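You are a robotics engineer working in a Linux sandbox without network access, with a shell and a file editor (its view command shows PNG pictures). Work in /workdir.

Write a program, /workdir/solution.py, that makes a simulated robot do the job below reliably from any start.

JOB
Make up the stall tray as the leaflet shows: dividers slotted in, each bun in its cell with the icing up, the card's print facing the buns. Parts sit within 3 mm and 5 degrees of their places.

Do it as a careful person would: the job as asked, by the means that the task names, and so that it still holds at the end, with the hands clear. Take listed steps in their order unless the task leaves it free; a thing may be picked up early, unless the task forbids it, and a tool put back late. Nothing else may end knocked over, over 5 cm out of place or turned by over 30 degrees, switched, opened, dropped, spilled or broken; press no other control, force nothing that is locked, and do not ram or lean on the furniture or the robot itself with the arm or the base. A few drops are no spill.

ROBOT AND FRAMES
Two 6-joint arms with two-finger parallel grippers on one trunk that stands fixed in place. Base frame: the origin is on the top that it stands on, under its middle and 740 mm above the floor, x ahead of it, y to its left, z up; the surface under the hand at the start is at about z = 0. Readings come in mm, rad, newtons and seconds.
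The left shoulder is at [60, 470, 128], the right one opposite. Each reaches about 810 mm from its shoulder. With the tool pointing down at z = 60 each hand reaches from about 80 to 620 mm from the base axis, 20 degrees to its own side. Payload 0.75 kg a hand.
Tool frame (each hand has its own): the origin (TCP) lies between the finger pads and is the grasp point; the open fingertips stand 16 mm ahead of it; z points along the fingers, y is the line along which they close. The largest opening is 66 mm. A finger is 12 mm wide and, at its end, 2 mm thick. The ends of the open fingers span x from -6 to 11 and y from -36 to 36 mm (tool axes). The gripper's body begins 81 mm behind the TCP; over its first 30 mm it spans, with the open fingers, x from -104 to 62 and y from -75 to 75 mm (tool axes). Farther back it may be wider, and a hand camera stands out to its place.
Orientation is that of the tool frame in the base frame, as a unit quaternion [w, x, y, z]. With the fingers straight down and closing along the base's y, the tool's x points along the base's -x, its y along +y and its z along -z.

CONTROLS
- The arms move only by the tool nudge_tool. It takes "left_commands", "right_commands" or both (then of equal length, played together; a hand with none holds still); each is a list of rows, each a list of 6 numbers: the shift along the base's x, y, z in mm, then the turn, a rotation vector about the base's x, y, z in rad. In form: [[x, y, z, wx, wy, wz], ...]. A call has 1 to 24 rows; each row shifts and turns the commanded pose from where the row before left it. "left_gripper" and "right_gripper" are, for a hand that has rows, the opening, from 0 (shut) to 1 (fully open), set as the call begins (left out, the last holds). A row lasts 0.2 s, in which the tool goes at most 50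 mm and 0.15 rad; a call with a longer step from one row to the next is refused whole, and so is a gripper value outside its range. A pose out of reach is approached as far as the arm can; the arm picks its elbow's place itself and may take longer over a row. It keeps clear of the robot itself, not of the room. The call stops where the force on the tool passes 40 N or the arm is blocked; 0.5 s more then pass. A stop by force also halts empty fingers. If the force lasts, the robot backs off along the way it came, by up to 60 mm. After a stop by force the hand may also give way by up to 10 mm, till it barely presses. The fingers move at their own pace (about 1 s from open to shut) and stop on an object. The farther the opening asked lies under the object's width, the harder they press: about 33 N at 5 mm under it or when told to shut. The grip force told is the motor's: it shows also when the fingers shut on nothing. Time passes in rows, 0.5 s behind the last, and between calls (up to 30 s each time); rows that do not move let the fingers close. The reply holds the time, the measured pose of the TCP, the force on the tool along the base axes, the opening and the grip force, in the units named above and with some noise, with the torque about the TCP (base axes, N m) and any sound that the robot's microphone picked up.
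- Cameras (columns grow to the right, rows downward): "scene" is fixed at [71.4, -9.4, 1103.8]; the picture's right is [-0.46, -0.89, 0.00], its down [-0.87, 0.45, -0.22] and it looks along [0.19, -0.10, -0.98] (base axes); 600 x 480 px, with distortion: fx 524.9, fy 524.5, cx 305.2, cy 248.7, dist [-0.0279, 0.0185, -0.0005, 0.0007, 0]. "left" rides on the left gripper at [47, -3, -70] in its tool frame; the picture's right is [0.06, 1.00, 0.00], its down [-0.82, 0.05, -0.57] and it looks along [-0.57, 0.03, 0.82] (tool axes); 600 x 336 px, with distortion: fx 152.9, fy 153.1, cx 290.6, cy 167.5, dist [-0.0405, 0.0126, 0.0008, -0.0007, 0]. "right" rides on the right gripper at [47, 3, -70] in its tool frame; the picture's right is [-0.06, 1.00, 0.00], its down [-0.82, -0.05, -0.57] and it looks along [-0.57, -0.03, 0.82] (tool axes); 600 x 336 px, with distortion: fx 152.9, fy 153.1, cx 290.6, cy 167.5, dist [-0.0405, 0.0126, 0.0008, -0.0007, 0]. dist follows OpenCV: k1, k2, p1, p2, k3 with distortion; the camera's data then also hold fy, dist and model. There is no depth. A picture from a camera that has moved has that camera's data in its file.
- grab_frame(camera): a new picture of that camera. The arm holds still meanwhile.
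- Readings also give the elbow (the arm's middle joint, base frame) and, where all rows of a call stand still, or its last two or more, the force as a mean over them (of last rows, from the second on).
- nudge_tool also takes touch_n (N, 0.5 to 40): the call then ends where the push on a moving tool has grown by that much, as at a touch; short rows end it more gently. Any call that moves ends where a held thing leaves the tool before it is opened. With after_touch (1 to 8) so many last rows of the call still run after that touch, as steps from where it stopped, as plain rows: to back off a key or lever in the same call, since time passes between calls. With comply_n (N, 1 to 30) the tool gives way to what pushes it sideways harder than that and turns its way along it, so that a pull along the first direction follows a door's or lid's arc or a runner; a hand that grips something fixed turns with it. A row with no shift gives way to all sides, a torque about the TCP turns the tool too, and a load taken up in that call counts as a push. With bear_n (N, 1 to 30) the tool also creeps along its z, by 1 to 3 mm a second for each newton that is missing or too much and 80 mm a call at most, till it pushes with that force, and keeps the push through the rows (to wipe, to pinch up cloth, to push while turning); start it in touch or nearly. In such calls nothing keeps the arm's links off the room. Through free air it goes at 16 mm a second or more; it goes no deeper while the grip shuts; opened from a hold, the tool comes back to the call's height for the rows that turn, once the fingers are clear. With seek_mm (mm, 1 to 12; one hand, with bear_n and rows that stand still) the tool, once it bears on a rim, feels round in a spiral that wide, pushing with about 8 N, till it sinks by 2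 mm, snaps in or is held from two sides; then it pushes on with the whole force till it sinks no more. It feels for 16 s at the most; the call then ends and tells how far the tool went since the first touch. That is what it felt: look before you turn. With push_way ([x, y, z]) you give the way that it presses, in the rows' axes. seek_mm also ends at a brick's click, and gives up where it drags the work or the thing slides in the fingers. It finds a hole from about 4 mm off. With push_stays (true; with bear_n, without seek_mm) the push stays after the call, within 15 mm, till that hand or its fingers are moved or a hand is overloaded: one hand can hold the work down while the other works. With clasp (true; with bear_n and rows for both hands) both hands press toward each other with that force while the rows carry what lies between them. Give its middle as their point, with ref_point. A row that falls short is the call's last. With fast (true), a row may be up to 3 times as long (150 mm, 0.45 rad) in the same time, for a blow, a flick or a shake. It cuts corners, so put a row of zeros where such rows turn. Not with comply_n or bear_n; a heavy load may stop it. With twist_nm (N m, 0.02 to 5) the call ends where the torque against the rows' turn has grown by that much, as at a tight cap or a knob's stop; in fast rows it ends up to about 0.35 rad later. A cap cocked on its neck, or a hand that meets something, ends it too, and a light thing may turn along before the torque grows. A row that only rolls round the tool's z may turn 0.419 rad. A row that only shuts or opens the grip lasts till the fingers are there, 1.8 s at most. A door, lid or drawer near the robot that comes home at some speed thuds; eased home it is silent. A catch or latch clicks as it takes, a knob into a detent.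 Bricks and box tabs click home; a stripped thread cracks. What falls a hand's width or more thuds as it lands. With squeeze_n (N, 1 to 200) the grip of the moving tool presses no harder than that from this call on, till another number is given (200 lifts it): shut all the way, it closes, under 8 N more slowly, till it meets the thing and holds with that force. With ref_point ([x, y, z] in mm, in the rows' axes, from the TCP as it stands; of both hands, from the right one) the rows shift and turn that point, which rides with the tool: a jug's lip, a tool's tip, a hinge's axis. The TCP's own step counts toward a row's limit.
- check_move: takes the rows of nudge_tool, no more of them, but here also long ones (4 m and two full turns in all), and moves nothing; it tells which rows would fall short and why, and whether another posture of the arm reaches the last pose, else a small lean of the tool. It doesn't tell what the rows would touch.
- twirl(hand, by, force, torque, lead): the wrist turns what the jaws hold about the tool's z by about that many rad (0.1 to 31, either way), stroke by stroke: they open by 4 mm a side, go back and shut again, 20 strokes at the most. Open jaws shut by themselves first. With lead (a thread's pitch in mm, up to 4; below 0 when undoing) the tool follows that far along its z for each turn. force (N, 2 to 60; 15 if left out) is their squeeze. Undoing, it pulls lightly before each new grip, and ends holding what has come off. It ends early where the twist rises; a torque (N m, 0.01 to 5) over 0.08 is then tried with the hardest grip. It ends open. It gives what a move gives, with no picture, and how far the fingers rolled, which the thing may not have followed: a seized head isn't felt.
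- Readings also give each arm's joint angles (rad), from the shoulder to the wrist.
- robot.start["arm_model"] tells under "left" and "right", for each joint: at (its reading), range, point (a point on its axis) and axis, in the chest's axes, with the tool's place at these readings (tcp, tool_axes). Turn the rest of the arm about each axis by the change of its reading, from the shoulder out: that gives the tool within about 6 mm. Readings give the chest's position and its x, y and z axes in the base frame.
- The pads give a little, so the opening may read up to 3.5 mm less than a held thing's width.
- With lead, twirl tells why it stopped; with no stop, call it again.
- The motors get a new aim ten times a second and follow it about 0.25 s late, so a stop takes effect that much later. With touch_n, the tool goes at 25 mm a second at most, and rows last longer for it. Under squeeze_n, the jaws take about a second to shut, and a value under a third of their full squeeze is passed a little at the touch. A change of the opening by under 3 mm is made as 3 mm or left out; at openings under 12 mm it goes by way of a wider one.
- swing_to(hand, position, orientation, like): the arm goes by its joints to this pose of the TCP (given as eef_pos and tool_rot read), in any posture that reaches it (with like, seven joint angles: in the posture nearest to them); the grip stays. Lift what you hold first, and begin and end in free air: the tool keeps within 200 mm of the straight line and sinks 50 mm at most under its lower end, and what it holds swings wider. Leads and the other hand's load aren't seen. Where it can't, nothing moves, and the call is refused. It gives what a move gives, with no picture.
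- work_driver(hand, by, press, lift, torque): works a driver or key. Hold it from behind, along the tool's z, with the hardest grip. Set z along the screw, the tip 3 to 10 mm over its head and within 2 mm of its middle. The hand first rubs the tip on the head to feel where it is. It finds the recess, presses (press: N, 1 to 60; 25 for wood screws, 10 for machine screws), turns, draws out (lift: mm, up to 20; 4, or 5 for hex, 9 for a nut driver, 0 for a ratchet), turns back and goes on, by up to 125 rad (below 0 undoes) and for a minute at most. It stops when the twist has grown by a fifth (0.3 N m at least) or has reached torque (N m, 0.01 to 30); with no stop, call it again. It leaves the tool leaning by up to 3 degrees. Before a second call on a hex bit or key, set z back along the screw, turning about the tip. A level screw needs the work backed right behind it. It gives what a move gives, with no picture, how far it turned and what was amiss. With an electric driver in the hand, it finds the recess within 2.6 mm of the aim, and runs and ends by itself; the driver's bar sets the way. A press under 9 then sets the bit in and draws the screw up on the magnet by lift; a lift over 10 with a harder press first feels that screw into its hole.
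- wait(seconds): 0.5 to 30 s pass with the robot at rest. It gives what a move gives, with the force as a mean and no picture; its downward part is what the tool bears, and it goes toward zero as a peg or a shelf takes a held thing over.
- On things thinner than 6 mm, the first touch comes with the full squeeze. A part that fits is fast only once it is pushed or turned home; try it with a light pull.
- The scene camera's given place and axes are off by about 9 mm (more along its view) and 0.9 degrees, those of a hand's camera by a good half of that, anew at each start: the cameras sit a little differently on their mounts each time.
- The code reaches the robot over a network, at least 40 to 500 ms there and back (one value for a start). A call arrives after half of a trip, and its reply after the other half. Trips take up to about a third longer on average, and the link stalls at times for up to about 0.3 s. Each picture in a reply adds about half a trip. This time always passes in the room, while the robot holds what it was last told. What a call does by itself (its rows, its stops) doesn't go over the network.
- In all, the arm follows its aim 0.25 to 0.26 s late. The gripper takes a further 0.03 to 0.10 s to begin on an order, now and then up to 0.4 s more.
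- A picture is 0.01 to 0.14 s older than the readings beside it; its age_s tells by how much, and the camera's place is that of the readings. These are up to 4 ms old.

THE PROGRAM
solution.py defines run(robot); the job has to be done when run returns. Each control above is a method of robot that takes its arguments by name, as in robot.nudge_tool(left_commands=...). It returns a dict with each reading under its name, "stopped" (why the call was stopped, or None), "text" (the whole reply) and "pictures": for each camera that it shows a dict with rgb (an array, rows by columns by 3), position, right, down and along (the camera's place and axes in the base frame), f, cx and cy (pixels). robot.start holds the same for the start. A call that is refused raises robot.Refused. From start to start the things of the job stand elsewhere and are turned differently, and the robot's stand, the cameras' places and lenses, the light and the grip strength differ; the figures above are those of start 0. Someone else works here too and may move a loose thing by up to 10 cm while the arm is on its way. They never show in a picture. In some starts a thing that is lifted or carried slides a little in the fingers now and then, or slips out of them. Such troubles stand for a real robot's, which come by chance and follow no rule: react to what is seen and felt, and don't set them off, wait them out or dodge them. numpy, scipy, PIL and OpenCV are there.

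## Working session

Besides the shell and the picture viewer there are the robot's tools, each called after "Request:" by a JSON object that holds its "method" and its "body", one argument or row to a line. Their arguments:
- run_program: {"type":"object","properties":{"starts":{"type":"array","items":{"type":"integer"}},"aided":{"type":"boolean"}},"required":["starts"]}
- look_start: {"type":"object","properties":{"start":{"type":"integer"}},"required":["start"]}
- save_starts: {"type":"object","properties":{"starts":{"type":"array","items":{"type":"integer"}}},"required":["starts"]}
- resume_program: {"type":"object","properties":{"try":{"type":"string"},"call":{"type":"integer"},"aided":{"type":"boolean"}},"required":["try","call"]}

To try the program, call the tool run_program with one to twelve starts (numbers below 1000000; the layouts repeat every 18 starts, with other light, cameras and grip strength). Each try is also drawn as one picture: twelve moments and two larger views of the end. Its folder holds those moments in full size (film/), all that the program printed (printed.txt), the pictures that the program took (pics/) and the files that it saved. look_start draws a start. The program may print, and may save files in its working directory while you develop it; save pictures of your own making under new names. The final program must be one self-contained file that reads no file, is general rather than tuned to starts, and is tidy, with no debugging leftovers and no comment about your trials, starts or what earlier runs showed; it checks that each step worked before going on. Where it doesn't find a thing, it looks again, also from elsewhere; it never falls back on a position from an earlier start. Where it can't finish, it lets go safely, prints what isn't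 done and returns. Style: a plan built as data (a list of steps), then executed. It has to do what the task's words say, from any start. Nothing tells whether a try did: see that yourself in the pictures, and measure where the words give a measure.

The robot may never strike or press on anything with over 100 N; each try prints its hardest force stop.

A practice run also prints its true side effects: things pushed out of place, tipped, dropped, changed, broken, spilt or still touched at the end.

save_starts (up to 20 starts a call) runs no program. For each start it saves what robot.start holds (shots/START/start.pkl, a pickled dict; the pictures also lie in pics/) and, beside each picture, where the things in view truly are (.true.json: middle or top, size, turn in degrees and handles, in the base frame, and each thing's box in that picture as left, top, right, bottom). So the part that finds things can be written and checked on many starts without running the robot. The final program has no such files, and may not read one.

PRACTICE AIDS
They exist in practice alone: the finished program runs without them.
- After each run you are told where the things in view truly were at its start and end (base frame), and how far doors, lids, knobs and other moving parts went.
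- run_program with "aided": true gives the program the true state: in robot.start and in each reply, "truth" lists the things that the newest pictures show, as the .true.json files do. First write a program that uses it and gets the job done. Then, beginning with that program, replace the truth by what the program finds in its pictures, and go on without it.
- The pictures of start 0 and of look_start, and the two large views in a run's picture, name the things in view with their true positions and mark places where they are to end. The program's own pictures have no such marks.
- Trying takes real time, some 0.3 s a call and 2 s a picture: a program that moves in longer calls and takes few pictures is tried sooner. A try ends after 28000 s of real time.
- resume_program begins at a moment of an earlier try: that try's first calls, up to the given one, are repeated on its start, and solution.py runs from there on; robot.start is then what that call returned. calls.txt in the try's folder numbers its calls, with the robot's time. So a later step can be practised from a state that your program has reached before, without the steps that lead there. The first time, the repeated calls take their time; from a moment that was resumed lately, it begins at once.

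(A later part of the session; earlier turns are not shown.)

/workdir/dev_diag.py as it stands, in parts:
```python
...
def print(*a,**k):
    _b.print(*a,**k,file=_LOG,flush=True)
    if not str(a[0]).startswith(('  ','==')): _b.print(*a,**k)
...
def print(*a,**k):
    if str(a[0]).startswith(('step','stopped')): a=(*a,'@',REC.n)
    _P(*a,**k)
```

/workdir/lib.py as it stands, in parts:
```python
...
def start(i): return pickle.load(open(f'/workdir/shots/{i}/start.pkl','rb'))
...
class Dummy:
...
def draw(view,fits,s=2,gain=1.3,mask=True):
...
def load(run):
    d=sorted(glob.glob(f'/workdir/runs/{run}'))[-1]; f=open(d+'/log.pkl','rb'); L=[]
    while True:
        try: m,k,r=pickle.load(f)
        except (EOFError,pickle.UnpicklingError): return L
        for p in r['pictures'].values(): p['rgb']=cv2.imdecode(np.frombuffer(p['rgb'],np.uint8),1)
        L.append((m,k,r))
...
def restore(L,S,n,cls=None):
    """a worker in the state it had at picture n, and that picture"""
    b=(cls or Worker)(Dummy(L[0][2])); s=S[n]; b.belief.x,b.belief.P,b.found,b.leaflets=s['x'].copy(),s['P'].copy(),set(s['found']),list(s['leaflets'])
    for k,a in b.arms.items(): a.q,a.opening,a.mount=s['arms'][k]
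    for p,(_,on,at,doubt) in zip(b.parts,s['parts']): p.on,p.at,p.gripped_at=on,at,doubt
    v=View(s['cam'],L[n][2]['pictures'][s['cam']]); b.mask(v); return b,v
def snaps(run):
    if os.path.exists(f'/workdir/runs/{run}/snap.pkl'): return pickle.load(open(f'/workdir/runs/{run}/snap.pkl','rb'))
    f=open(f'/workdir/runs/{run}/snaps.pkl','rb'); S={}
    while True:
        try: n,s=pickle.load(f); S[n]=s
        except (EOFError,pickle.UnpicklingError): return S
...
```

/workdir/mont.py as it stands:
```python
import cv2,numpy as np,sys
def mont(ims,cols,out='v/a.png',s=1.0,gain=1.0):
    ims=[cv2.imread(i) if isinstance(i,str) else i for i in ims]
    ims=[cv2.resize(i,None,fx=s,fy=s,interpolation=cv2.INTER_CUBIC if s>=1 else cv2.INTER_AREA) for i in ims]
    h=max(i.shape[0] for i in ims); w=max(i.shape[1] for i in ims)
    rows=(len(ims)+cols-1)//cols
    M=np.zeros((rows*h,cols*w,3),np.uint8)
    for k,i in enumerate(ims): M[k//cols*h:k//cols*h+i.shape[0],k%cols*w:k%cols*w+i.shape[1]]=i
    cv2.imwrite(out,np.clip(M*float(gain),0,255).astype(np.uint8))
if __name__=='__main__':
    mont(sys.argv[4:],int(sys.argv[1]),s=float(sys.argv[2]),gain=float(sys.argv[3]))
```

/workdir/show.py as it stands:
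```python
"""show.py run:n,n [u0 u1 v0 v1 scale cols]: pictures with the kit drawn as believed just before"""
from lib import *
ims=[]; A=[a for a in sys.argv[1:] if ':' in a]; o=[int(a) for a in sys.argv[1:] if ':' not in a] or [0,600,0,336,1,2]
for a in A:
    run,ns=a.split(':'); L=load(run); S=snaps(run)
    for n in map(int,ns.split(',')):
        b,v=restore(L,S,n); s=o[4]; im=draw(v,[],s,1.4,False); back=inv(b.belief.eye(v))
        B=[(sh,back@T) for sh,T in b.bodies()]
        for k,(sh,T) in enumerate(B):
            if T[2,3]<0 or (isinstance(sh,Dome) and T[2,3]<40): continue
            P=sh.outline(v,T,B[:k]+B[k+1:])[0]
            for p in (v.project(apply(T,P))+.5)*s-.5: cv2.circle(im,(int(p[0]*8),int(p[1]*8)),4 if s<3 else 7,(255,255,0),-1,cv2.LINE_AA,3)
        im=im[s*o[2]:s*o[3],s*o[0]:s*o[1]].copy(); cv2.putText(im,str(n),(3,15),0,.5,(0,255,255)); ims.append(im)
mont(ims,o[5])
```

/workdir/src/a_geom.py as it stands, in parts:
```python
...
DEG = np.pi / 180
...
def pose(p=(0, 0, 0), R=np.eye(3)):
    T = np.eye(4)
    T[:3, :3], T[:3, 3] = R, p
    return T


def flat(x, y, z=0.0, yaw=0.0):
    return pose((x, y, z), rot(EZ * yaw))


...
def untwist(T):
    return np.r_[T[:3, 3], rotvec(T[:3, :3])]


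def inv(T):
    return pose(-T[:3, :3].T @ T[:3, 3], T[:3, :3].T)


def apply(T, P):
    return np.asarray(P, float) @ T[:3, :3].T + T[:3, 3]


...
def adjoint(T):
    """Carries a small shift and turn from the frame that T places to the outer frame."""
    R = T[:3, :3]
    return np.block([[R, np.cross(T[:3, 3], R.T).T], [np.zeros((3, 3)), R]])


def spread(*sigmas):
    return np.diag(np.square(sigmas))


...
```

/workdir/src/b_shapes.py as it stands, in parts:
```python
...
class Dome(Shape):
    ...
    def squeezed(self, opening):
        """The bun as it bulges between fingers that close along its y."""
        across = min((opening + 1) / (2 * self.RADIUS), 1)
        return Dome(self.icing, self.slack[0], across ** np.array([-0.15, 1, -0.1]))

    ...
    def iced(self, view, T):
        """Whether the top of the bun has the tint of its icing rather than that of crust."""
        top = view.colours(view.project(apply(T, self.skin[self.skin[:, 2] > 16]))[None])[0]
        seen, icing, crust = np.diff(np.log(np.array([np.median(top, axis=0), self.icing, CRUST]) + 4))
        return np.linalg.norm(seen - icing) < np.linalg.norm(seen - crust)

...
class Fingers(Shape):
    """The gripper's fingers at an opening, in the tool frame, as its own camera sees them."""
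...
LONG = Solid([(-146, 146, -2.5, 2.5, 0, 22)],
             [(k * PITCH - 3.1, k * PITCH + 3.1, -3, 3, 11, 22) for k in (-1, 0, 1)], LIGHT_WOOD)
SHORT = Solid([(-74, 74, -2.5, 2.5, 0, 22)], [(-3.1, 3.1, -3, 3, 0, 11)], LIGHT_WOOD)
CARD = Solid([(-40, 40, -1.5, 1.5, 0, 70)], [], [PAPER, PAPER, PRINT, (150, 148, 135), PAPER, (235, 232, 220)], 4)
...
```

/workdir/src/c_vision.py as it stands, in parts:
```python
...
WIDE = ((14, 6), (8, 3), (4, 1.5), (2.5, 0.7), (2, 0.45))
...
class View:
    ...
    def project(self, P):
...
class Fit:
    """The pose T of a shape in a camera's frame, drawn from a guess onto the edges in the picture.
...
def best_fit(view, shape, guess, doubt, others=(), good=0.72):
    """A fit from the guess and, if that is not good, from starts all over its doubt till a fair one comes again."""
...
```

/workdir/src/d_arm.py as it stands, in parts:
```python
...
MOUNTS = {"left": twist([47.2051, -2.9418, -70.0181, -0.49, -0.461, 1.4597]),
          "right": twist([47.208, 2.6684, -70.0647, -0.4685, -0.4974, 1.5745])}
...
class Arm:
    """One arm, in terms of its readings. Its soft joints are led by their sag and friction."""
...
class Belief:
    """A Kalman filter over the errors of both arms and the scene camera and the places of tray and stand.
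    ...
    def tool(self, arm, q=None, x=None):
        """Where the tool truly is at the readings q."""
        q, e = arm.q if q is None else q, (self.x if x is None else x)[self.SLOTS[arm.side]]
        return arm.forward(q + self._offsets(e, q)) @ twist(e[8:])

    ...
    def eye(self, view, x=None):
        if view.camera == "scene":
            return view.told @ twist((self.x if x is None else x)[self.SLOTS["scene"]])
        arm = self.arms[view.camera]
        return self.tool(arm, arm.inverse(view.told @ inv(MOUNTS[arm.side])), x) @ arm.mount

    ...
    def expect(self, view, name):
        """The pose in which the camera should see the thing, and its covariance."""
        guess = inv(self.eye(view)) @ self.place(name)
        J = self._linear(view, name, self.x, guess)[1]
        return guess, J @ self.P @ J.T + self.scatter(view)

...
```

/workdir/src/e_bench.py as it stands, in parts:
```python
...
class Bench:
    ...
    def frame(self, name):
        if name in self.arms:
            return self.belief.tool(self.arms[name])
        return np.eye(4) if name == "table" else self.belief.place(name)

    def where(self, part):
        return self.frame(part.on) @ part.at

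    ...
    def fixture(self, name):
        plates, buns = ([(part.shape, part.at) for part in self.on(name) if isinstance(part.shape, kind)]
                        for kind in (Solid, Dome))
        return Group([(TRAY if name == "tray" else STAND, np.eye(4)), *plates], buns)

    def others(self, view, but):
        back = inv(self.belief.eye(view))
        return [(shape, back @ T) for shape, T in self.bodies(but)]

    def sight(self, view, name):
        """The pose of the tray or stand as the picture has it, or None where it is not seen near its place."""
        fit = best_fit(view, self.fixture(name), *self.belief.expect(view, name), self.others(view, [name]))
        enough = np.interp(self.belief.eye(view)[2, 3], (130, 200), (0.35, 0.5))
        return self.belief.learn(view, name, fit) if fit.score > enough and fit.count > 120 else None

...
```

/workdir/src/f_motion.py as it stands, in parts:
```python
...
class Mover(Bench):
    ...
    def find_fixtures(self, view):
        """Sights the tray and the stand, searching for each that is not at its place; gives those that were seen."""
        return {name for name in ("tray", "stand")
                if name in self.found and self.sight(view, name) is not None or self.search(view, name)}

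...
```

View /workdir/v/a.png

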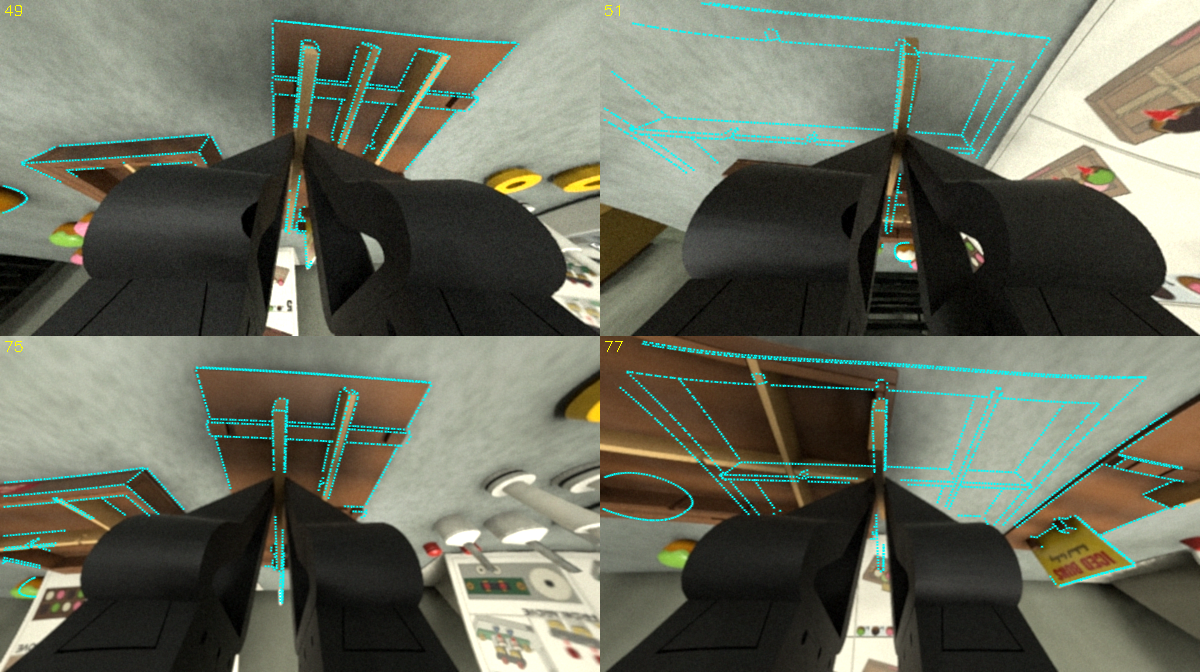

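```bash
cd /workdir; cat > slips.py <<'E'
"""slips.py RUN...: true changes of a held thing's pose in the hand between pictures"""
from lib import *
for run in sys.argv[1:]:
    S=snaps(run); last={}; arms={s:Arm(Dummy(start(0)),s) for s in MOUNTS}
    f=open(f'runs/{run}/log.pkl','rb'); st=pickle.load(f)[2]; arms={s:Arm(Dummy(st),s) for s in MOUNTS}; B=Belief(arms); carries=0
    for n in sorted(S):
        s=S[n]
        for i,(name,on,at,g) in enumerate(s['parts']):
            if on not in arms: last.pop(i,None); continue
            if i not in last or last[i][0]!=on: x=s['x']; carries+=1
            else: x=last[i][4]
            H=B.tool(arms[on],s['arms'][on][0],x); sh={'long divider':LONG,'short divider':SHORT,'card':CARD}.get(name)
            T=H@at; mid=apply(T,sh.bounds.mean(0)) if sh else T[:3,3]
            c=[t for t in s['truth'] if name in t['name'] and 'stand' not in t['name']]
            if not c: continue
            t=min(c,key=lambda t:np.linalg.norm(t['centre']-mid))
            if np.linalg.norm(t['centre']-mid)>90: continue
            p=apply(inv(H),t['centre'])
            if i in last and last[i][0]==on:
                d=p-last[i][2]
                if np.linalg.norm(d)>6 or abs(t['tilt']-last[i][3])>7 and s['caller']!='lower' or abs(t['tilt']-last[i][3])>12: print(run[4:],last[i][1],'->',n,s['caller'],name,on,'d',d.round(0),'tilt',last[i][3],t['tilt'],'open',s['arms'][on][1])
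            last[i]=(on,n,p,t['tilt'],x)
    print(run,'carries',carries)
E
python3 slips.py 012_start{1,3,5,6,7,9,10} 011_start{0,4,6,10} | cut -c1-130
```

```text
start1 49 -> 51 lower short divider left d [ 5. -1. 13.] tilt 0 21 open 4.3
start1 51 -> 53 take_stock short divider left d [ 1. -1. -0.] tilt 21 31 open 4.3
012_start1 carries 2
start3 19 -> 21 lower long divider left d [9. 1. 3.] tilt 0 1 open 4.1
start3 75 -> 77 lower short divider left d [13. -0. 19.] tilt 0 30 open 3.9
start3 77 -> 79 take_stock short divider left d [-2. -2.  2.] tilt 30 43 open 3.9
012_start3 carries 3
start5 42 -> 44 lower short divider left d [ 6.  3. -3.] tilt 0 1 open 4.4
start5 70 -> 72 lower short divider left d [ 7.  4. -2.] tilt 0 0 open 4.4
start5 95 -> 97 lower short divider left d [ 7.  4. -4.] tilt 0 0 open 4.4
start5 120 -> 123 lower card left d [11. -3. -3.] tilt 0 0 open 1.9
start5 150 -> 152 take_stock strawberry bun right d [-0.  1. -5.] tilt 0 10 open 50.0
start5 152 -> 154 set_in_cell strawberry bun right d [ 0. -2.  6.] tilt 10 0 open 50.0
start5 274 -> 277 take_stock pandan bun right d [-4.  2.  1.] tilt 0 29 open 50.0
start5 277 -> 279 set_in_cell pandan bun right d [ 1. -0.  0.] tilt 29 0 open 50.0
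start5 288 -> 291 take_stock pandan bun right d [-1.  1. -0.] tilt 0 30 open 50.0
start5 291 -> 293 set_in_cell pandan bun right d [ 1. -1. -0.] tilt 30 0 open 50.0
start5 361 -> 364 take_stock vanilla bun right d [-1. -0.  4.] tilt 0 9 open 49.6
start5 364 -> 366 set_in_cell vanilla bun right d [-4.  1. -3.] tilt 9 0 open 49.6
start5 366 -> 368 take_stock vanilla bun right d [ 5. -1.  3.] tilt 0 10 open 49.6
start5 368 -> 370 set_in_cell vanilla bun right d [-5.  1. -3.] tilt 10 0 open 49.6
start5 370 -> 372 take_stock vanilla bun right d [ 6. -1.  3.] tilt 0 9 open 48.5
start5 372 -> 374 set_in_cell vanilla bun right d [-5.  1. -3.] tilt 9 1 open 48.5
start5 374 -> 376 take_stock vanilla bun right d [ 5. -0.  3.] tilt 1 9 open 48.5
start5 376 -> 378 set_in_cell vanilla bun right d [-5.  0. -3.] tilt 9 1 open 48.5
start5 378 -> 380 take_stock vanilla bun right d [5. 0. 4.] tilt 1 7 open 48.5
start5 380 -> 382 set_in_cell vanilla bun right d [-5.  0. -3.] tilt 7 7 open 48.5
012_start5 carries 15
start6 35 -> 37 lower long divider right d [-0. 10.  0.] tilt 1 1 open 4.1
start6 156 -> 159 take_stock card left d [-1.  4.  3.] tilt 1 30 open 1.8
start6 159 -> 161 hand_over card left d [-1. -4. -2.] tilt 30 1 open 1.8
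start6 194 -> 197 take_stock card right d [-6. -2.  1.] tilt 1 40 open 1.8
start6 197 -> 199 lower card right d [ 6.  2. -1.] tilt 40 1 open 1.8
start6 215 -> 218 take_stock card right d [-7. -1.  2.] tilt 8 44 open 1.8
start6 218 -> 220 lower card right d [10.  1.  1.] tilt 44 4 open 1.8
start6 235 -> 238 take_stock card right d [-7. -2.  2.] tilt 9 52 open 1.8
start6 238 -> 240 lower card right d [ 7.  1. -1.] tilt 52 2 open 1.8
start6 240 -> 243 take_stock card right d [-7. -1.  1.] tilt 2 52 open 1.8
012_start6 carries 7
start7 184 -> 187 take_stock vanilla bun left d [ 1. -0. -1.] tilt 0 10 open 49.5
start7 187 -> 189 set_in_cell vanilla bun left d [-1.  1.  1.] tilt 10 0 open 49.5
start7 189 -> 191 take_stock vanilla bun left d [ 1. -0. -0.] tilt 0 10 open 49.5
start7 191 -> 193 set_in_cell vanilla bun left d [-1.  0. -0.] tilt 10 0 open 49.5
start7 193 -> 195 take_stock vanilla bun left d [ 1. -0.  0.] tilt 0 10 open 49.5
start7 195 -> 197 set_in_cell vanilla bun left d [-1.  0. -0.] tilt 10 0 open 49.5
start7 197 -> 199 take_stock vanilla bun left d [ 0. -0. -0.] tilt 0 10 open 49.5
start7 199 -> 201 set_in_cell vanilla bun left d [-0.  0.  1.] tilt 10 0 open 49.5
start7 201 -> 203 take_stock vanilla bun left d [ 1.  0. -1.] tilt 0 10 open 49.5
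start7 203 -> 205 set_in_cell vanilla bun left d [-0. -0. -0.] tilt 10 0 open 49.5
start7 205 -> 207 take_stock vanilla bun left d [1. 0. 0.] tilt 0 10 open 49.5
start7 207 -> 209 set_in_cell vanilla bun left d [-1. -0.  0.] tilt 10 0 open 49.5
start7 209 -> 211 take_stock vanilla bun left d [ 0. -0. -1.] tilt 0 10 open 49.5
start7 211 -> 213 set_in_cell vanilla bun left d [-0. -1.  0.] tilt 10 0 open 49.5
012_start7 carries 7
012_start9 carries 13
start10 58 -> 60 lower short divider right d [-7. -6.  5.] tilt 1 1 open 4.4
start10 144 -> 147 hand_over short divider left d [6. 3. 2.] tilt 0 1 open 4.4
start10 232 -> 235 take_stock card right d [-1. -4.  5.] tilt 5 41 open 2.1
start10 235 -> 237 lower card right d [ 2.  4. -3.] tilt 41 2 open 2.1
start10 255 -> 258 take_stock card right d [-1. -4.  3.] tilt 9 41 open 2.1
start10 258 -> 260 lower card right d [ 2.  4. -3.] tilt 41 3 open 2.1
012_start10 carries 18
start0 19 -> 22 lower long divider left d [-11.   5.   3.] tilt 0 1 open 4.2
start0 50 -> 52 lower short divider left d [-2.  8.  1.] tilt 0 0 open 4.2
start0 66 -> 69 take_stock short divider left d [  2. -10.   0.] tilt 0 9 open 4.2
start0 69 -> 71 lower short divider left d [-12.  -0.   2.] tilt 9 0 open 4.2
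start0 92 -> 94 lower short divider left d [-12.  -0.   2.] tilt 0 0 open 4.2
start0 117 -> 119 lower short divider left d [-12.  -1.   1.] tilt 0 1 open 4.2
start0 165 -> 167 set_in_cell strawberry bun right d [-10.   0.   2.] tilt 0 1 open 48.6
start0 182 -> 184 set_in_cell vanilla bun right d [-3.  6.  2.] tilt 0 1 open 50.1
start0 201 -> 204 set_in_cell pandan bun right d [-13. -10.  -6.] tilt 0 1 open 48.6
011_start0 carries 11
011_start4 carries 6
start6 33 -> 35 lower long divider right d [-1. 12. -1.] tilt 3 1 open 4.1
start6 164 -> 167 lower card right d [-7. -0. -1.] tilt 9 10 open 1.8
start6 170 -> 173 take_stock card right d [-6. -1.  0.] tilt 12 28 open 1.8
start6 173 -> 175 lower card right d [5. 2. 1.] tilt 28 4 open 1.8
start6 192 -> 195 take_stock card right d [-5. -3.  1.] tilt 6 21 open 1.8
start6 195 -> 197 lower card right d [ 4.  3. -0.] tilt 21 6 open 1.8
start6 215 -> 217 lower card right d [6. 1. 2.] tilt 7 8 open 1.8
start6 230 -> 233 take_stock card right d [-4. -2.  0.] tilt 23 10 open 1.8
start6 233 -> 235 lower card right d [7. 1. 2.] tilt 10 10 open 1.8
start6 235 -> 237 lower card right d [ 1.  0. -0.] tilt 10 26 open 1.8
start6 250 -> 253 take_stock card right d [-5. -2.  1.] tilt 31 14 open 1.8
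start6 253 -> 255 lower card right d [ 5.  2. -1.] tilt 14 27 open 1.8
start6 265 -> 268 take_stock card right d [-5. -2.  1.] tilt 31 13 open 1.8
start6 270 -> 272 lower card right d [ 1. -1. -1.] tilt 19 32 open 2.1
start6 288 -> 291 take_stock card right d [-4. -2.  4.] tilt 35 15 open 1.8
start6 293 -> 295 lower card right d [ 1. -0. -0.] tilt 19 34 open 2.1
011_start6 carries 7
start10 54 -> 58 take_stock short divider left d [ 2. -6. -1.] tilt 4 25 open 4.1
start10 58 -> 60 hand_over short divider left d [-1.  6.  2.] tilt 25 4 open 4.1
start10 70 -> 72 lower short divider right d [-6. -5.  8.] tilt 4 4 open 4.4
start10 83 -> 86 take_stock short divider right d [13.  6. -1.] tilt 3 34 open 4.4
start10 86 -> 88 lower short divider right d [-12.  -6.   1.] tilt 34 1 open 4.4
start10 96 -> 99 take_stock short divider right d [12.  5. -1.] tilt 1 34 open 4.4
start10 99 -> 101 lower short divider right d [-10.  -5.  -0.] tilt 34 6 open 4.4
start10 118 -> 121 take_stock short divider right d [15.  5.  1.] tilt 13 36 open 4.4
011_start10 carries 3
```

```bash
cd /workdir; python3 - <<'E'
from lib import *
print(sorted(snaps('012_start2')))
E
python3 show.py 012_start2:7 012_start5:150,366 012_start7:189 012_start9:265,329
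```

```text
[5, 7, 9, 11, 13]Traceback (most recent call last):
  File "/workdir/show.py", line 7, in <module>
    b,v=restore(L,S,n); s=o[4]; im=draw(v,[],s,1.4,False); back=inv(b.belief.eye(v))
        ~~~~~~~^^^^^^^
  File "/workdir/lib.py", line 44, in restore
    b=(cls or Worker)(Dummy(L[0][2])); s=S[n]; b.belief.x,b.belief.P,b.found,b.leaflets=s['x'].copy(),s['P'].copy(),set(s['found']),list(s['leaflets'])
                                         ~^^^
KeyError: 329
```

```bash
cd /workdir; python3 - <<'E'
from lib import *
S=snaps('012_start9'); print([(n,S[n]['caller']) for n in sorted(S) if 305<n<335])
E
python3 show.py 012_start2:7 012_start5:150,366 012_start7:189 012_start9:265,328
```

```text
[(307, 'set_in_cell'), (310, 'set_in_cell'), (312, 'take_stock'), (314, 'overlook'), (316, 'overlook'), (318, 'overlook'), (320, 'overlook'), (322, 'overlook'), (324, 'overlook'), (326, 'overlook'), (328, 'overlook'), (332, 'take_stock'), (334, 'overlook')]
```

View /workdir/v/a.png

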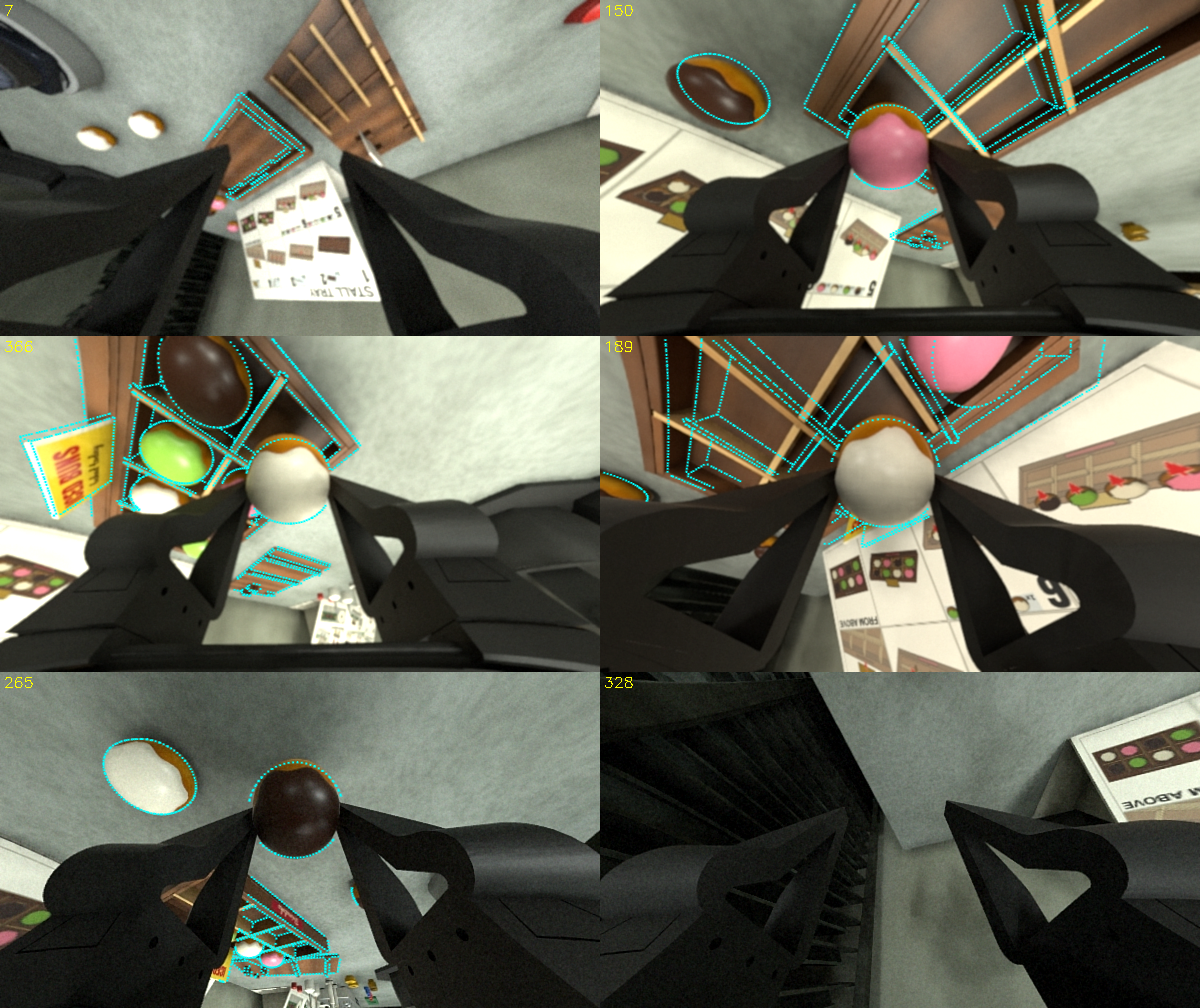

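```bash
cd /workdir; cat > t38.py <<'E'
from lib import *
for run,ns in (('012_start5',(150,173,274,288,361,366,370)),('012_start7',(184,)),('012_start9',(265,))):
    L=load(run); S=snaps(run)
    for n in ns:
        b,v=restore(L,S,n); part=b.on(v.camera)[0]; sh=part.shape.squeezed(b.arms[v.camera].opening); g=inv(b.belief.eye(v))@b.where(part)
        f=best_fit(v,sh,g,spread(2,2,1,.001,.001,.001),None,good=.55); f2=best_fit(v,sh,g,spread(2,2,1,.001,.001,.001),b.others(v,[part]),good=.55)
        print(run,n,part.name,'%.2f'%f.score,f.count,sh.iced(v,f.T),untwist(inv(g)@f.T)[:3],'signed %.2f'%f2.score,untwist(inv(g)@f2.T)[:3])
L=load('012_start2'); S=snaps('012_start2')
for n in (7,9,11,13):
    b,v=restore(L,S,n); v.free[:]=1; told=inv(MOUNTS['left']); carry=adjoint(inv(told)); doubt,fingers=carry@spread(3,3,6,*[.35*DEG]*3)@carry.T,Fingers(b.arms['left'].opening)
    F=sorted((Fit(v,fingers,told,doubt,(),WIDE,pose((x,0,z))@told) for x in (-6,-2,2,6) for z in (-12,-6,0,6,12)),key=lambda f:-f.score)
    print(n,[(round(f.score,2),(f.T[:3,3]-told[:3,3]).round(1).tolist()) for f in F[:20:4]])
    if n==7: mont([draw(v,[F[0]],2,1.6,False)],1)
L=load('012_start9'); r=L[330][2]; print(r['right_eef_pos'],r['right_elbow'],r['right_wrist_force'],r['right_joint angles'],L[327][2]['right_eef_pos'])
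E
python3 t38.py; sed -n '/== step 7/,$p' runs/012_start7/diag.txt | head -20 | cut -c1-170
```

```text
012_start5 150 strawberry bun 0.39 75 True [-1.66  0.21  2.16] signed 0.47 [-1.67  0.25  1.77]
012_start5 173 vanilla bun 0.35 75 True [ 0.22 -1.61  3.65] signed 0.53 [-2.2   0.19  6.33]
012_start5 274 pandan bun 0.39 82 True [-2.55 -0.35  1.82] signed 0.61 [-2.21 -0.53  0.82]
012_start5 288 pandan bun 0.38 84 True [-2.08  0.55  2.  ] signed 0.45 [-2.1   0.53  2.18]
012_start5 361 vanilla bun 0.29 77 True [-0.57  0.46  0.88] signed 0.49 [-2.01 -0.41  2.92]
012_start5 366 vanilla bun 0.37 80 True [-4.31 -0.41  3.86] signed 0.41 [-3.86 -0.22  3.57]
012_start5 370 vanilla bun 0.38 77 True [-2.92 -1.79  1.08] signed 0.40 [-4.37 -0.41  3.89]
012_start7 184 vanilla bun 0.25 80 True [ 3.46 -0.49 -0.11] signed 0.35 [ 0.56 -0.15 -1.09]
012_start9 265 chocolate bun 0.61 75 True [-2.23  0.01  3.24] signed 0.59 [-1.14  1.    1.27]
7 [(0.65, [-3.0, 5.3, -6.5]), (0.38, [3.5, 2.0, 16.9]), (0.35, [-5.5, 2.5, 3.1]), (0.33, [-3.2, 4.4, -6.9]), (0.26, [2.8, 2.6, -3.8])]
9 [(0.46, [-3.6, 4.7, -4.1]), (0.41, [-5.2, 1.1, -9.8]), (0.37, [2.8, 2.6, 13.7]), (0.31, [-0.1, 2.1, 5.8]), (0.23, [0.9, 0.3, -10.8])]
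11 [(0.45, [-6.4, 2.5, 2.9]), (0.41, [1.7, 3.3, 9.4]), (0.41, [2.0, 3.1, 9.7]), (0.38, [-0.1, 0.2, -8.6]), (0.29, [5.1, 0.4, 3.1])]
13 [(0.44, [0.4, 3.1, 2.8]), (0.38, [0.7, 2.6, 4.6]), (0.38, [2.0, 2.3, 8.1]), (0.29, [-2.8, 0.4, 11.7]), (0.24, [3.4, 3.5, -9.2])]
[223.8, -645.3, 234.3] [8.9, -420.0, 425.0] [4.3, -4.1, 4.6] [-0.775, -0.431, 0.0, 1.976, -0.052, 1.543, -0.096] [376.1, -574.9, 229.6]
== step 7 vanilla bun table t 469.5 call 176
     178 spot vanilla bun table [-0.03 -0.01 -0.  ]
     180 spot vanilla bun table [ 0.19 -0.12  0.11]
     184 spot vanilla bun None
step 7: the vanilla bun is not seen in the fingers @ 184
== step 7 vanilla bun left t 494.7 call 187
step 7: the tray is not where it was @ 189
== step 7 vanilla bun left t 509.9 call 191
step 7: the tray is not where it was @ 193
== step 7 vanilla bun left t 525.3 call 195
step 7: the tray is not where it was @ 197
== step 7 vanilla bun left t 541.0 call 199
step 7: the tray is not where it was @ 201
== step 7 vanilla bun left t 557.8 call 203
step 7: the tray is not where it was @ 205
== step 7 vanilla bun left t 574.5 call 207
step 7: the tray is not where it was @ 209
== step 7 vanilla bun left t 589.8 call 211
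step 7: the tray is not where it was @ 213
stopped: step 7 did not work @ 213
```

View /workdir/v/a.png

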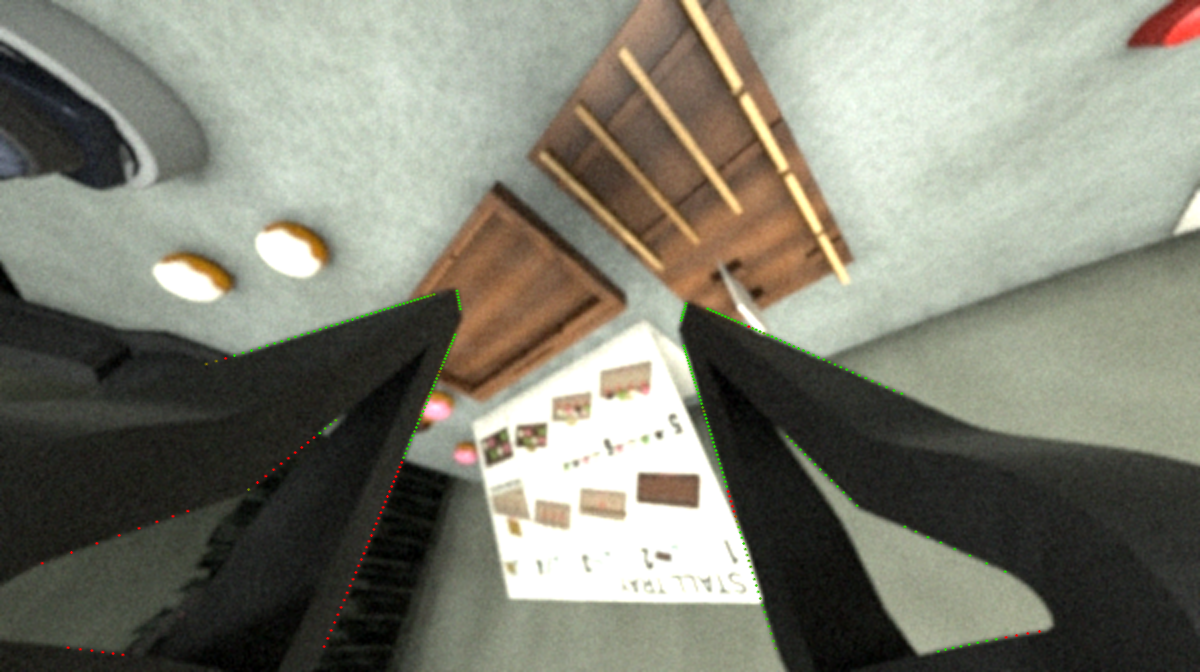

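```bash
cd /workdir; cat > t39.py <<'E'
from lib import *
run=sys.argv[1]; L=load(run); S=snaps(run)
for n in sorted(S):
    if not int(sys.argv[2])<=n<=int(sys.argv[3]): continue
    b,v=restore(L,S,n); g,d=b.belief.expect(v,'tray'); f=best_fit(v,b.fixture('tray'),g,d,b.others(v,['tray']))
    f2=best_fit(v,b.fixture('tray'),g,d+spread(8,8,4,.02,.02,.03),b.others(v,['tray']))
    t=[t for t in S[n]['truth'] if 'tray' in t['name']]
    print(n,v.camera,S[n]['caller'],apply(b.frame('tray'),[0,8,14])[:2],t and t[0]['centre'][:2],'sd',np.sqrt(np.diag(d))[:3],'%.2f'%f.score,f.count,untwist(inv(g)@f.T)[:3],'| %.2f'%f2.score,untwist(inv(g)@f2.T)[:3])
E
python3 t39.py 012_start7 160 194
```

```text
161 left take_bun [410.    54.21] [409.0, 55.0] sd [0.7  0.63 0.52] 0.70 699 [0.94 0.38 0.5 ] | 0.70 [0.93 0.39 0.51]
163 left take_bun [410.    54.21] [409.0, 55.0] sd [0.71 0.63 0.53] 0.71 457 [1.33 0.74 0.64] | 0.71 [1.29 0.82 0.62]
167 left take_bun [410.    54.21] [409.0, 55.0] sd [0.71 0.63 0.53] 0.70 552 [0.87 0.5  0.76] | 0.70 [0.87 0.46 0.77]
169 left set_in_cell [410.    54.21] [409.0, 55.0] sd [0.64 0.65 0.52] 0.64 804 [-0.34 -0.25 -0.27] | 0.64 [-0.33 -0.25 -0.26]
171 left set_in_cell [409.82  54.22] [409.0, 55.0] sd [0.59 0.59 0.51] 0.56 882 [-0.28 -0.24 -0.23] | 0.56 [-0.27 -0.24 -0.22]
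173 left set_in_cell [409.72  54.19] [409.0, 55.0] sd [0.56 0.57 0.51] 0.55 862 [ 0.16 -0.23  0.1 ] | 0.55 [ 0.18 -0.24  0.09]
176 left set_in_cell [409.64  54.07] [410.0, 54.0] sd [0.55 0.55 0.51] 0.64 1025 [ 0.05  0.7  -0.23] | 0.64 [ 0.05  0.7  -0.23]
178 left take_bun [409.77  54.21] [410.0, 54.0] sd [0.61 0.57 0.51] 0.68 680 [ 0.55 -0.02  0.87] | 0.68 [ 0.54 -0.01  0.86]
180 left take_bun [409.77  54.21] [410.0, 54.0] sd [0.61 0.57 0.52] 0.67 496 [0.45 0.55 0.74] | 0.67 [0.47 0.47 0.77]
184 left take_bun [409.77  54.21] [410.0, 54.0] sd [0.61 0.57 0.51] 0.67 622 [0.42 0.21 0.93] | 0.67 [0.42 0.16 0.94]
187 scene take_stock [409.77  54.21] [410.0, 54.0] sd [2.17 2.24 7.19] 0.73 660 [ -9.    16.37 -13.94] | 0.76 [ -9.22  16.78 -14.86]
189 left set_in_cell [425.68  63.01] [410.0, 54.0] sd [2.22 2.32 0.51] 0.37 951 [ 8.75 -3.13 -0.01] | 0.64 [  9.06 -15.36  -0.21]
191 scene take_stock [425.68  63.01] [410.0, 54.0] sd [2.13 2.18 6.7 ] 0.76 634 [ -0.29   0.77 -10.94] | 0.76 [ -0.25   0.72 -10.82]
193 left set_in_cell [425.88  62.95] [410.0, 54.0] sd [1.95 2.04 0.51] 0.36 949 [ 8.89 -3.35  0.02] | 0.63 [  9.24 -15.61  -0.15]
```

```bash
cd /workdir; python3 - <<'E'
from lib import *
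for run in ('012_start7','012_start5'):
  L=load(run); S=snaps(run); K=sorted(S)
  for n in K[:8]+K[12:45:8]:
    s=S[n]; t={t['name'][:6]:t['centre'][:2] for t in s['truth'] if t['name'][:6] in('wooden','divide')}
    print(n,s['cam'],s['caller'],s['x'][28:34]*[1,1,1,57,57,57],'tray',apply(flat(s['x'][34],s['x'][35],0,s['x'][36]),[0,8,0])[:2],'stand',s['x'][37:39],t.get('wooden'),t.get('divide'))
E
```

```text
5 scene get_bearings [0. 0. 0. 0. 0. 0.] tray [0. 8.] stand [0. 0.] [412.0, 57.0] None
7 left overlook [ 0.2   4.19 28.66 -0.09  0.12 -0.03] tray [401.57  46.19] stand [358.17 361.22] [412.0, 57.0] [352.0, 365.0]
10 right overlook [-1.65  1.28 32.85  0.28 -0.03  0.12] tray [411.84  52.88] stand [353.69 361.14] [412.0, 57.0] None
13 left grasp_plate [-1.87  0.82 33.45  0.33 -0.1  -0.04] tray [413.05  55.04] stand [353.69 363.06] [412.0, 57.0] [352.0, 365.0]
15 left grasp_plate [-2.52  0.99 33.46  0.31 -0.17 -0.04] tray [412.05  57.14] stand [352.61 365.31] [412.0, 57.0] [352.0, 365.0]
19 left take_plate [-2.47  0.98 33.45  0.31 -0.17 -0.04] tray [412.12  56.95] stand [352.69 365.11] [412.0, 57.0] [352.0, 365.0]
21 left lower [-2.47  0.98 33.45  0.31 -0.17 -0.04] tray [412.12  56.95] stand [352.69 365.11] [412.0, 57.0] [352.0, 365.0]
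23 left lower [-2.6   0.87 33.64  0.33 -0.17 -0.02] tray [412.51  57.32] stand [352.91 365.28] [412.0, 57.0] [352.0, 365.0]
39 left lower [-2.74  0.81 33.76  0.33 -0.18  0.01] tray [412.16  58.3 ] stand [352.96 365.56] [411.0, 58.0] [352.0, 365.0]
60 left lower [-2.57  0.93 33.56  0.32 -0.17 -0.03] tray [411.54  58.58] stand [352.51 364.92] [411.0, 58.0] [352.0, 363.0]
84 left lower [-2.65  0.99 33.51  0.31 -0.18 -0.02] tray [409.94  58.42] stand [352.28 364.52] [410.0, 58.0] [352.0, 362.0]
108 left take_plate [-2.51  1.08 33.35  0.3  -0.17 -0.04] tray [409.79  56.64] stand [352.23 363.82] [410.0, 57.0] [352.0, 362.0]
133 left look_aslant [-2.42  1.06 33.35  0.3  -0.16 -0.04] tray [407.7   53.75] stand [352.34 363.64] [409.0, 54.0] [352.0, 362.0]
5 scene get_bearings [0. 0. 0. 0. 0. 0.] tray [0. 8.] stand [0. 0.] [263.0, 45.0] None
7 left overlook [ 0.47  0.57  0.58  0.29 -0.2   0.1 ] tray [254.21  44.32] stand [486.24 299.84] [263.0, 45.0] [492.0, 305.0]
10 right overlook [ 0.76  0.72  0.08  0.26 -0.16  0.11] tray [252.91  42.28] stand [485.29 299.44] [263.0, 45.0] None
13 left grasp_plate [ 0.95 -0.42  1.9   0.45 -0.27 -0.34] tray [259.34  42.86] stand [489.35 302.08] [263.0, 45.0] [492.0, 305.0]
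15 left grasp_plate [ 1.49 -0.14  1.22  0.41 -0.29 -0.6 ] tray [257.43  42.51] stand [486.28 302.9 ] [263.0, 45.0] [492.0, 305.0]
19 left take_plate [ 1.49 -0.17  1.26  0.41 -0.29 -0.6 ] tray [257.56  42.48] stand [486.41 302.84] [263.0, 45.0] [492.0, 304.0]
21 left lower [ 1.49 -0.17  1.26  0.41 -0.29 -0.6 ] tray [257.56  42.48] stand [486.41 302.84] [263.0, 45.0] [492.0, 304.0]
23 left lower [ 1.34 -0.23  1.44  0.42 -0.28 -0.54] tray [257.98  42.83] stand [487.29 302.53] [263.0, 45.0] [492.0, 304.0]
36 left grasp_plate [ 1.32 -0.21  1.4   0.42 -0.29 -0.53] tray [263.39  39.99] stand [487.27 302.66] [269.0, 42.0] [492.0, 304.0]
62 left look_aslant [ 1.52 -0.14  1.18  0.41 -0.27 -0.56] tray [264.49  44.03] stand [486.84 301.94] [269.0, 46.0] [492.0, 304.0]
83 left lower [ 1.53 -0.12  1.16  0.41 -0.27 -0.56] tray [264.23  44.61] stand [486.82 301.81] [269.0, 48.0] [492.0, 304.0]
106 left lower [ 1.48 -0.1   1.15  0.4  -0.27 -0.55] tray [264.34  47.33] stand [486.73 301.99] [269.0, 49.0] [492.0, 303.0]
129 left lower [ 1.29 -0.22  1.45  0.42 -0.28 -0.5 ] tray [264.58  47.39] stand [487.59 302.13] [269.0, 49.0] [492.0, 303.0]
```

```bash
cd /workdir; python3 - <<'E'
from lib import *
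run='012_start7'; L=load(run); S=snaps(run); ims=[]
b,v=restore(L,S,5); 
_l=Belief.learn
def l(s,view,name,fit):
    g=s.expect(view,name)[0]; print(name,'%.2f'%fit.score,fit.count,untwist(inv(g)@fit.T)*[1,1,1,57,57,57],'raw',(view.told@fit.T)[:3,3],np.sqrt(np.diag(np.linalg.inv(fit.info)))[:3]); ims.append(draw(view,[fit],3,1.5,False)); return _l(s,view,name,fit)
Belief.learn=l
b.find_fixtures(v)
b,v=restore(L,S,187); b.sight(v,'tray'); b.sight(v,'stand')
print(L[5][2]['pictures']['scene']['position'],L[187][2]['pictures']['scene']['position'])
u,w=v.project(apply(inv(v.told),[380,200,0])).astype(int)
mont([i[3*(w-110):3*(w+100),3*(u-110):3*(u+130)] for i in ims],2)
E
```

```text
tray 0.68 392 [ 0.1  -0.29 51.67 -3.4   1.27  0.07] raw [391.11  47.71  51.67] [0.19 0.57 1.15]
stand 0.79 607 [  0.22   0.26 -16.31  -0.57   0.29  -0.02] raw [355.   363.52  21.72] [0.55 0.6  1.43]
tray 0.73 660 [ -9.    16.37 -13.94   0.76  -0.23  -0.42] raw [403.98  55.04  15.79] [0.25 0.51 1.2 ]
stand 0.75 353 [15.02  1.83  0.42  0.39  0.05  0.24] raw [353.82 358.67  25.32] [0.78 0.76 2.04]
[ -10.3  -87.8 1112.6] [ -10.3  -87.8 1112.6]
```

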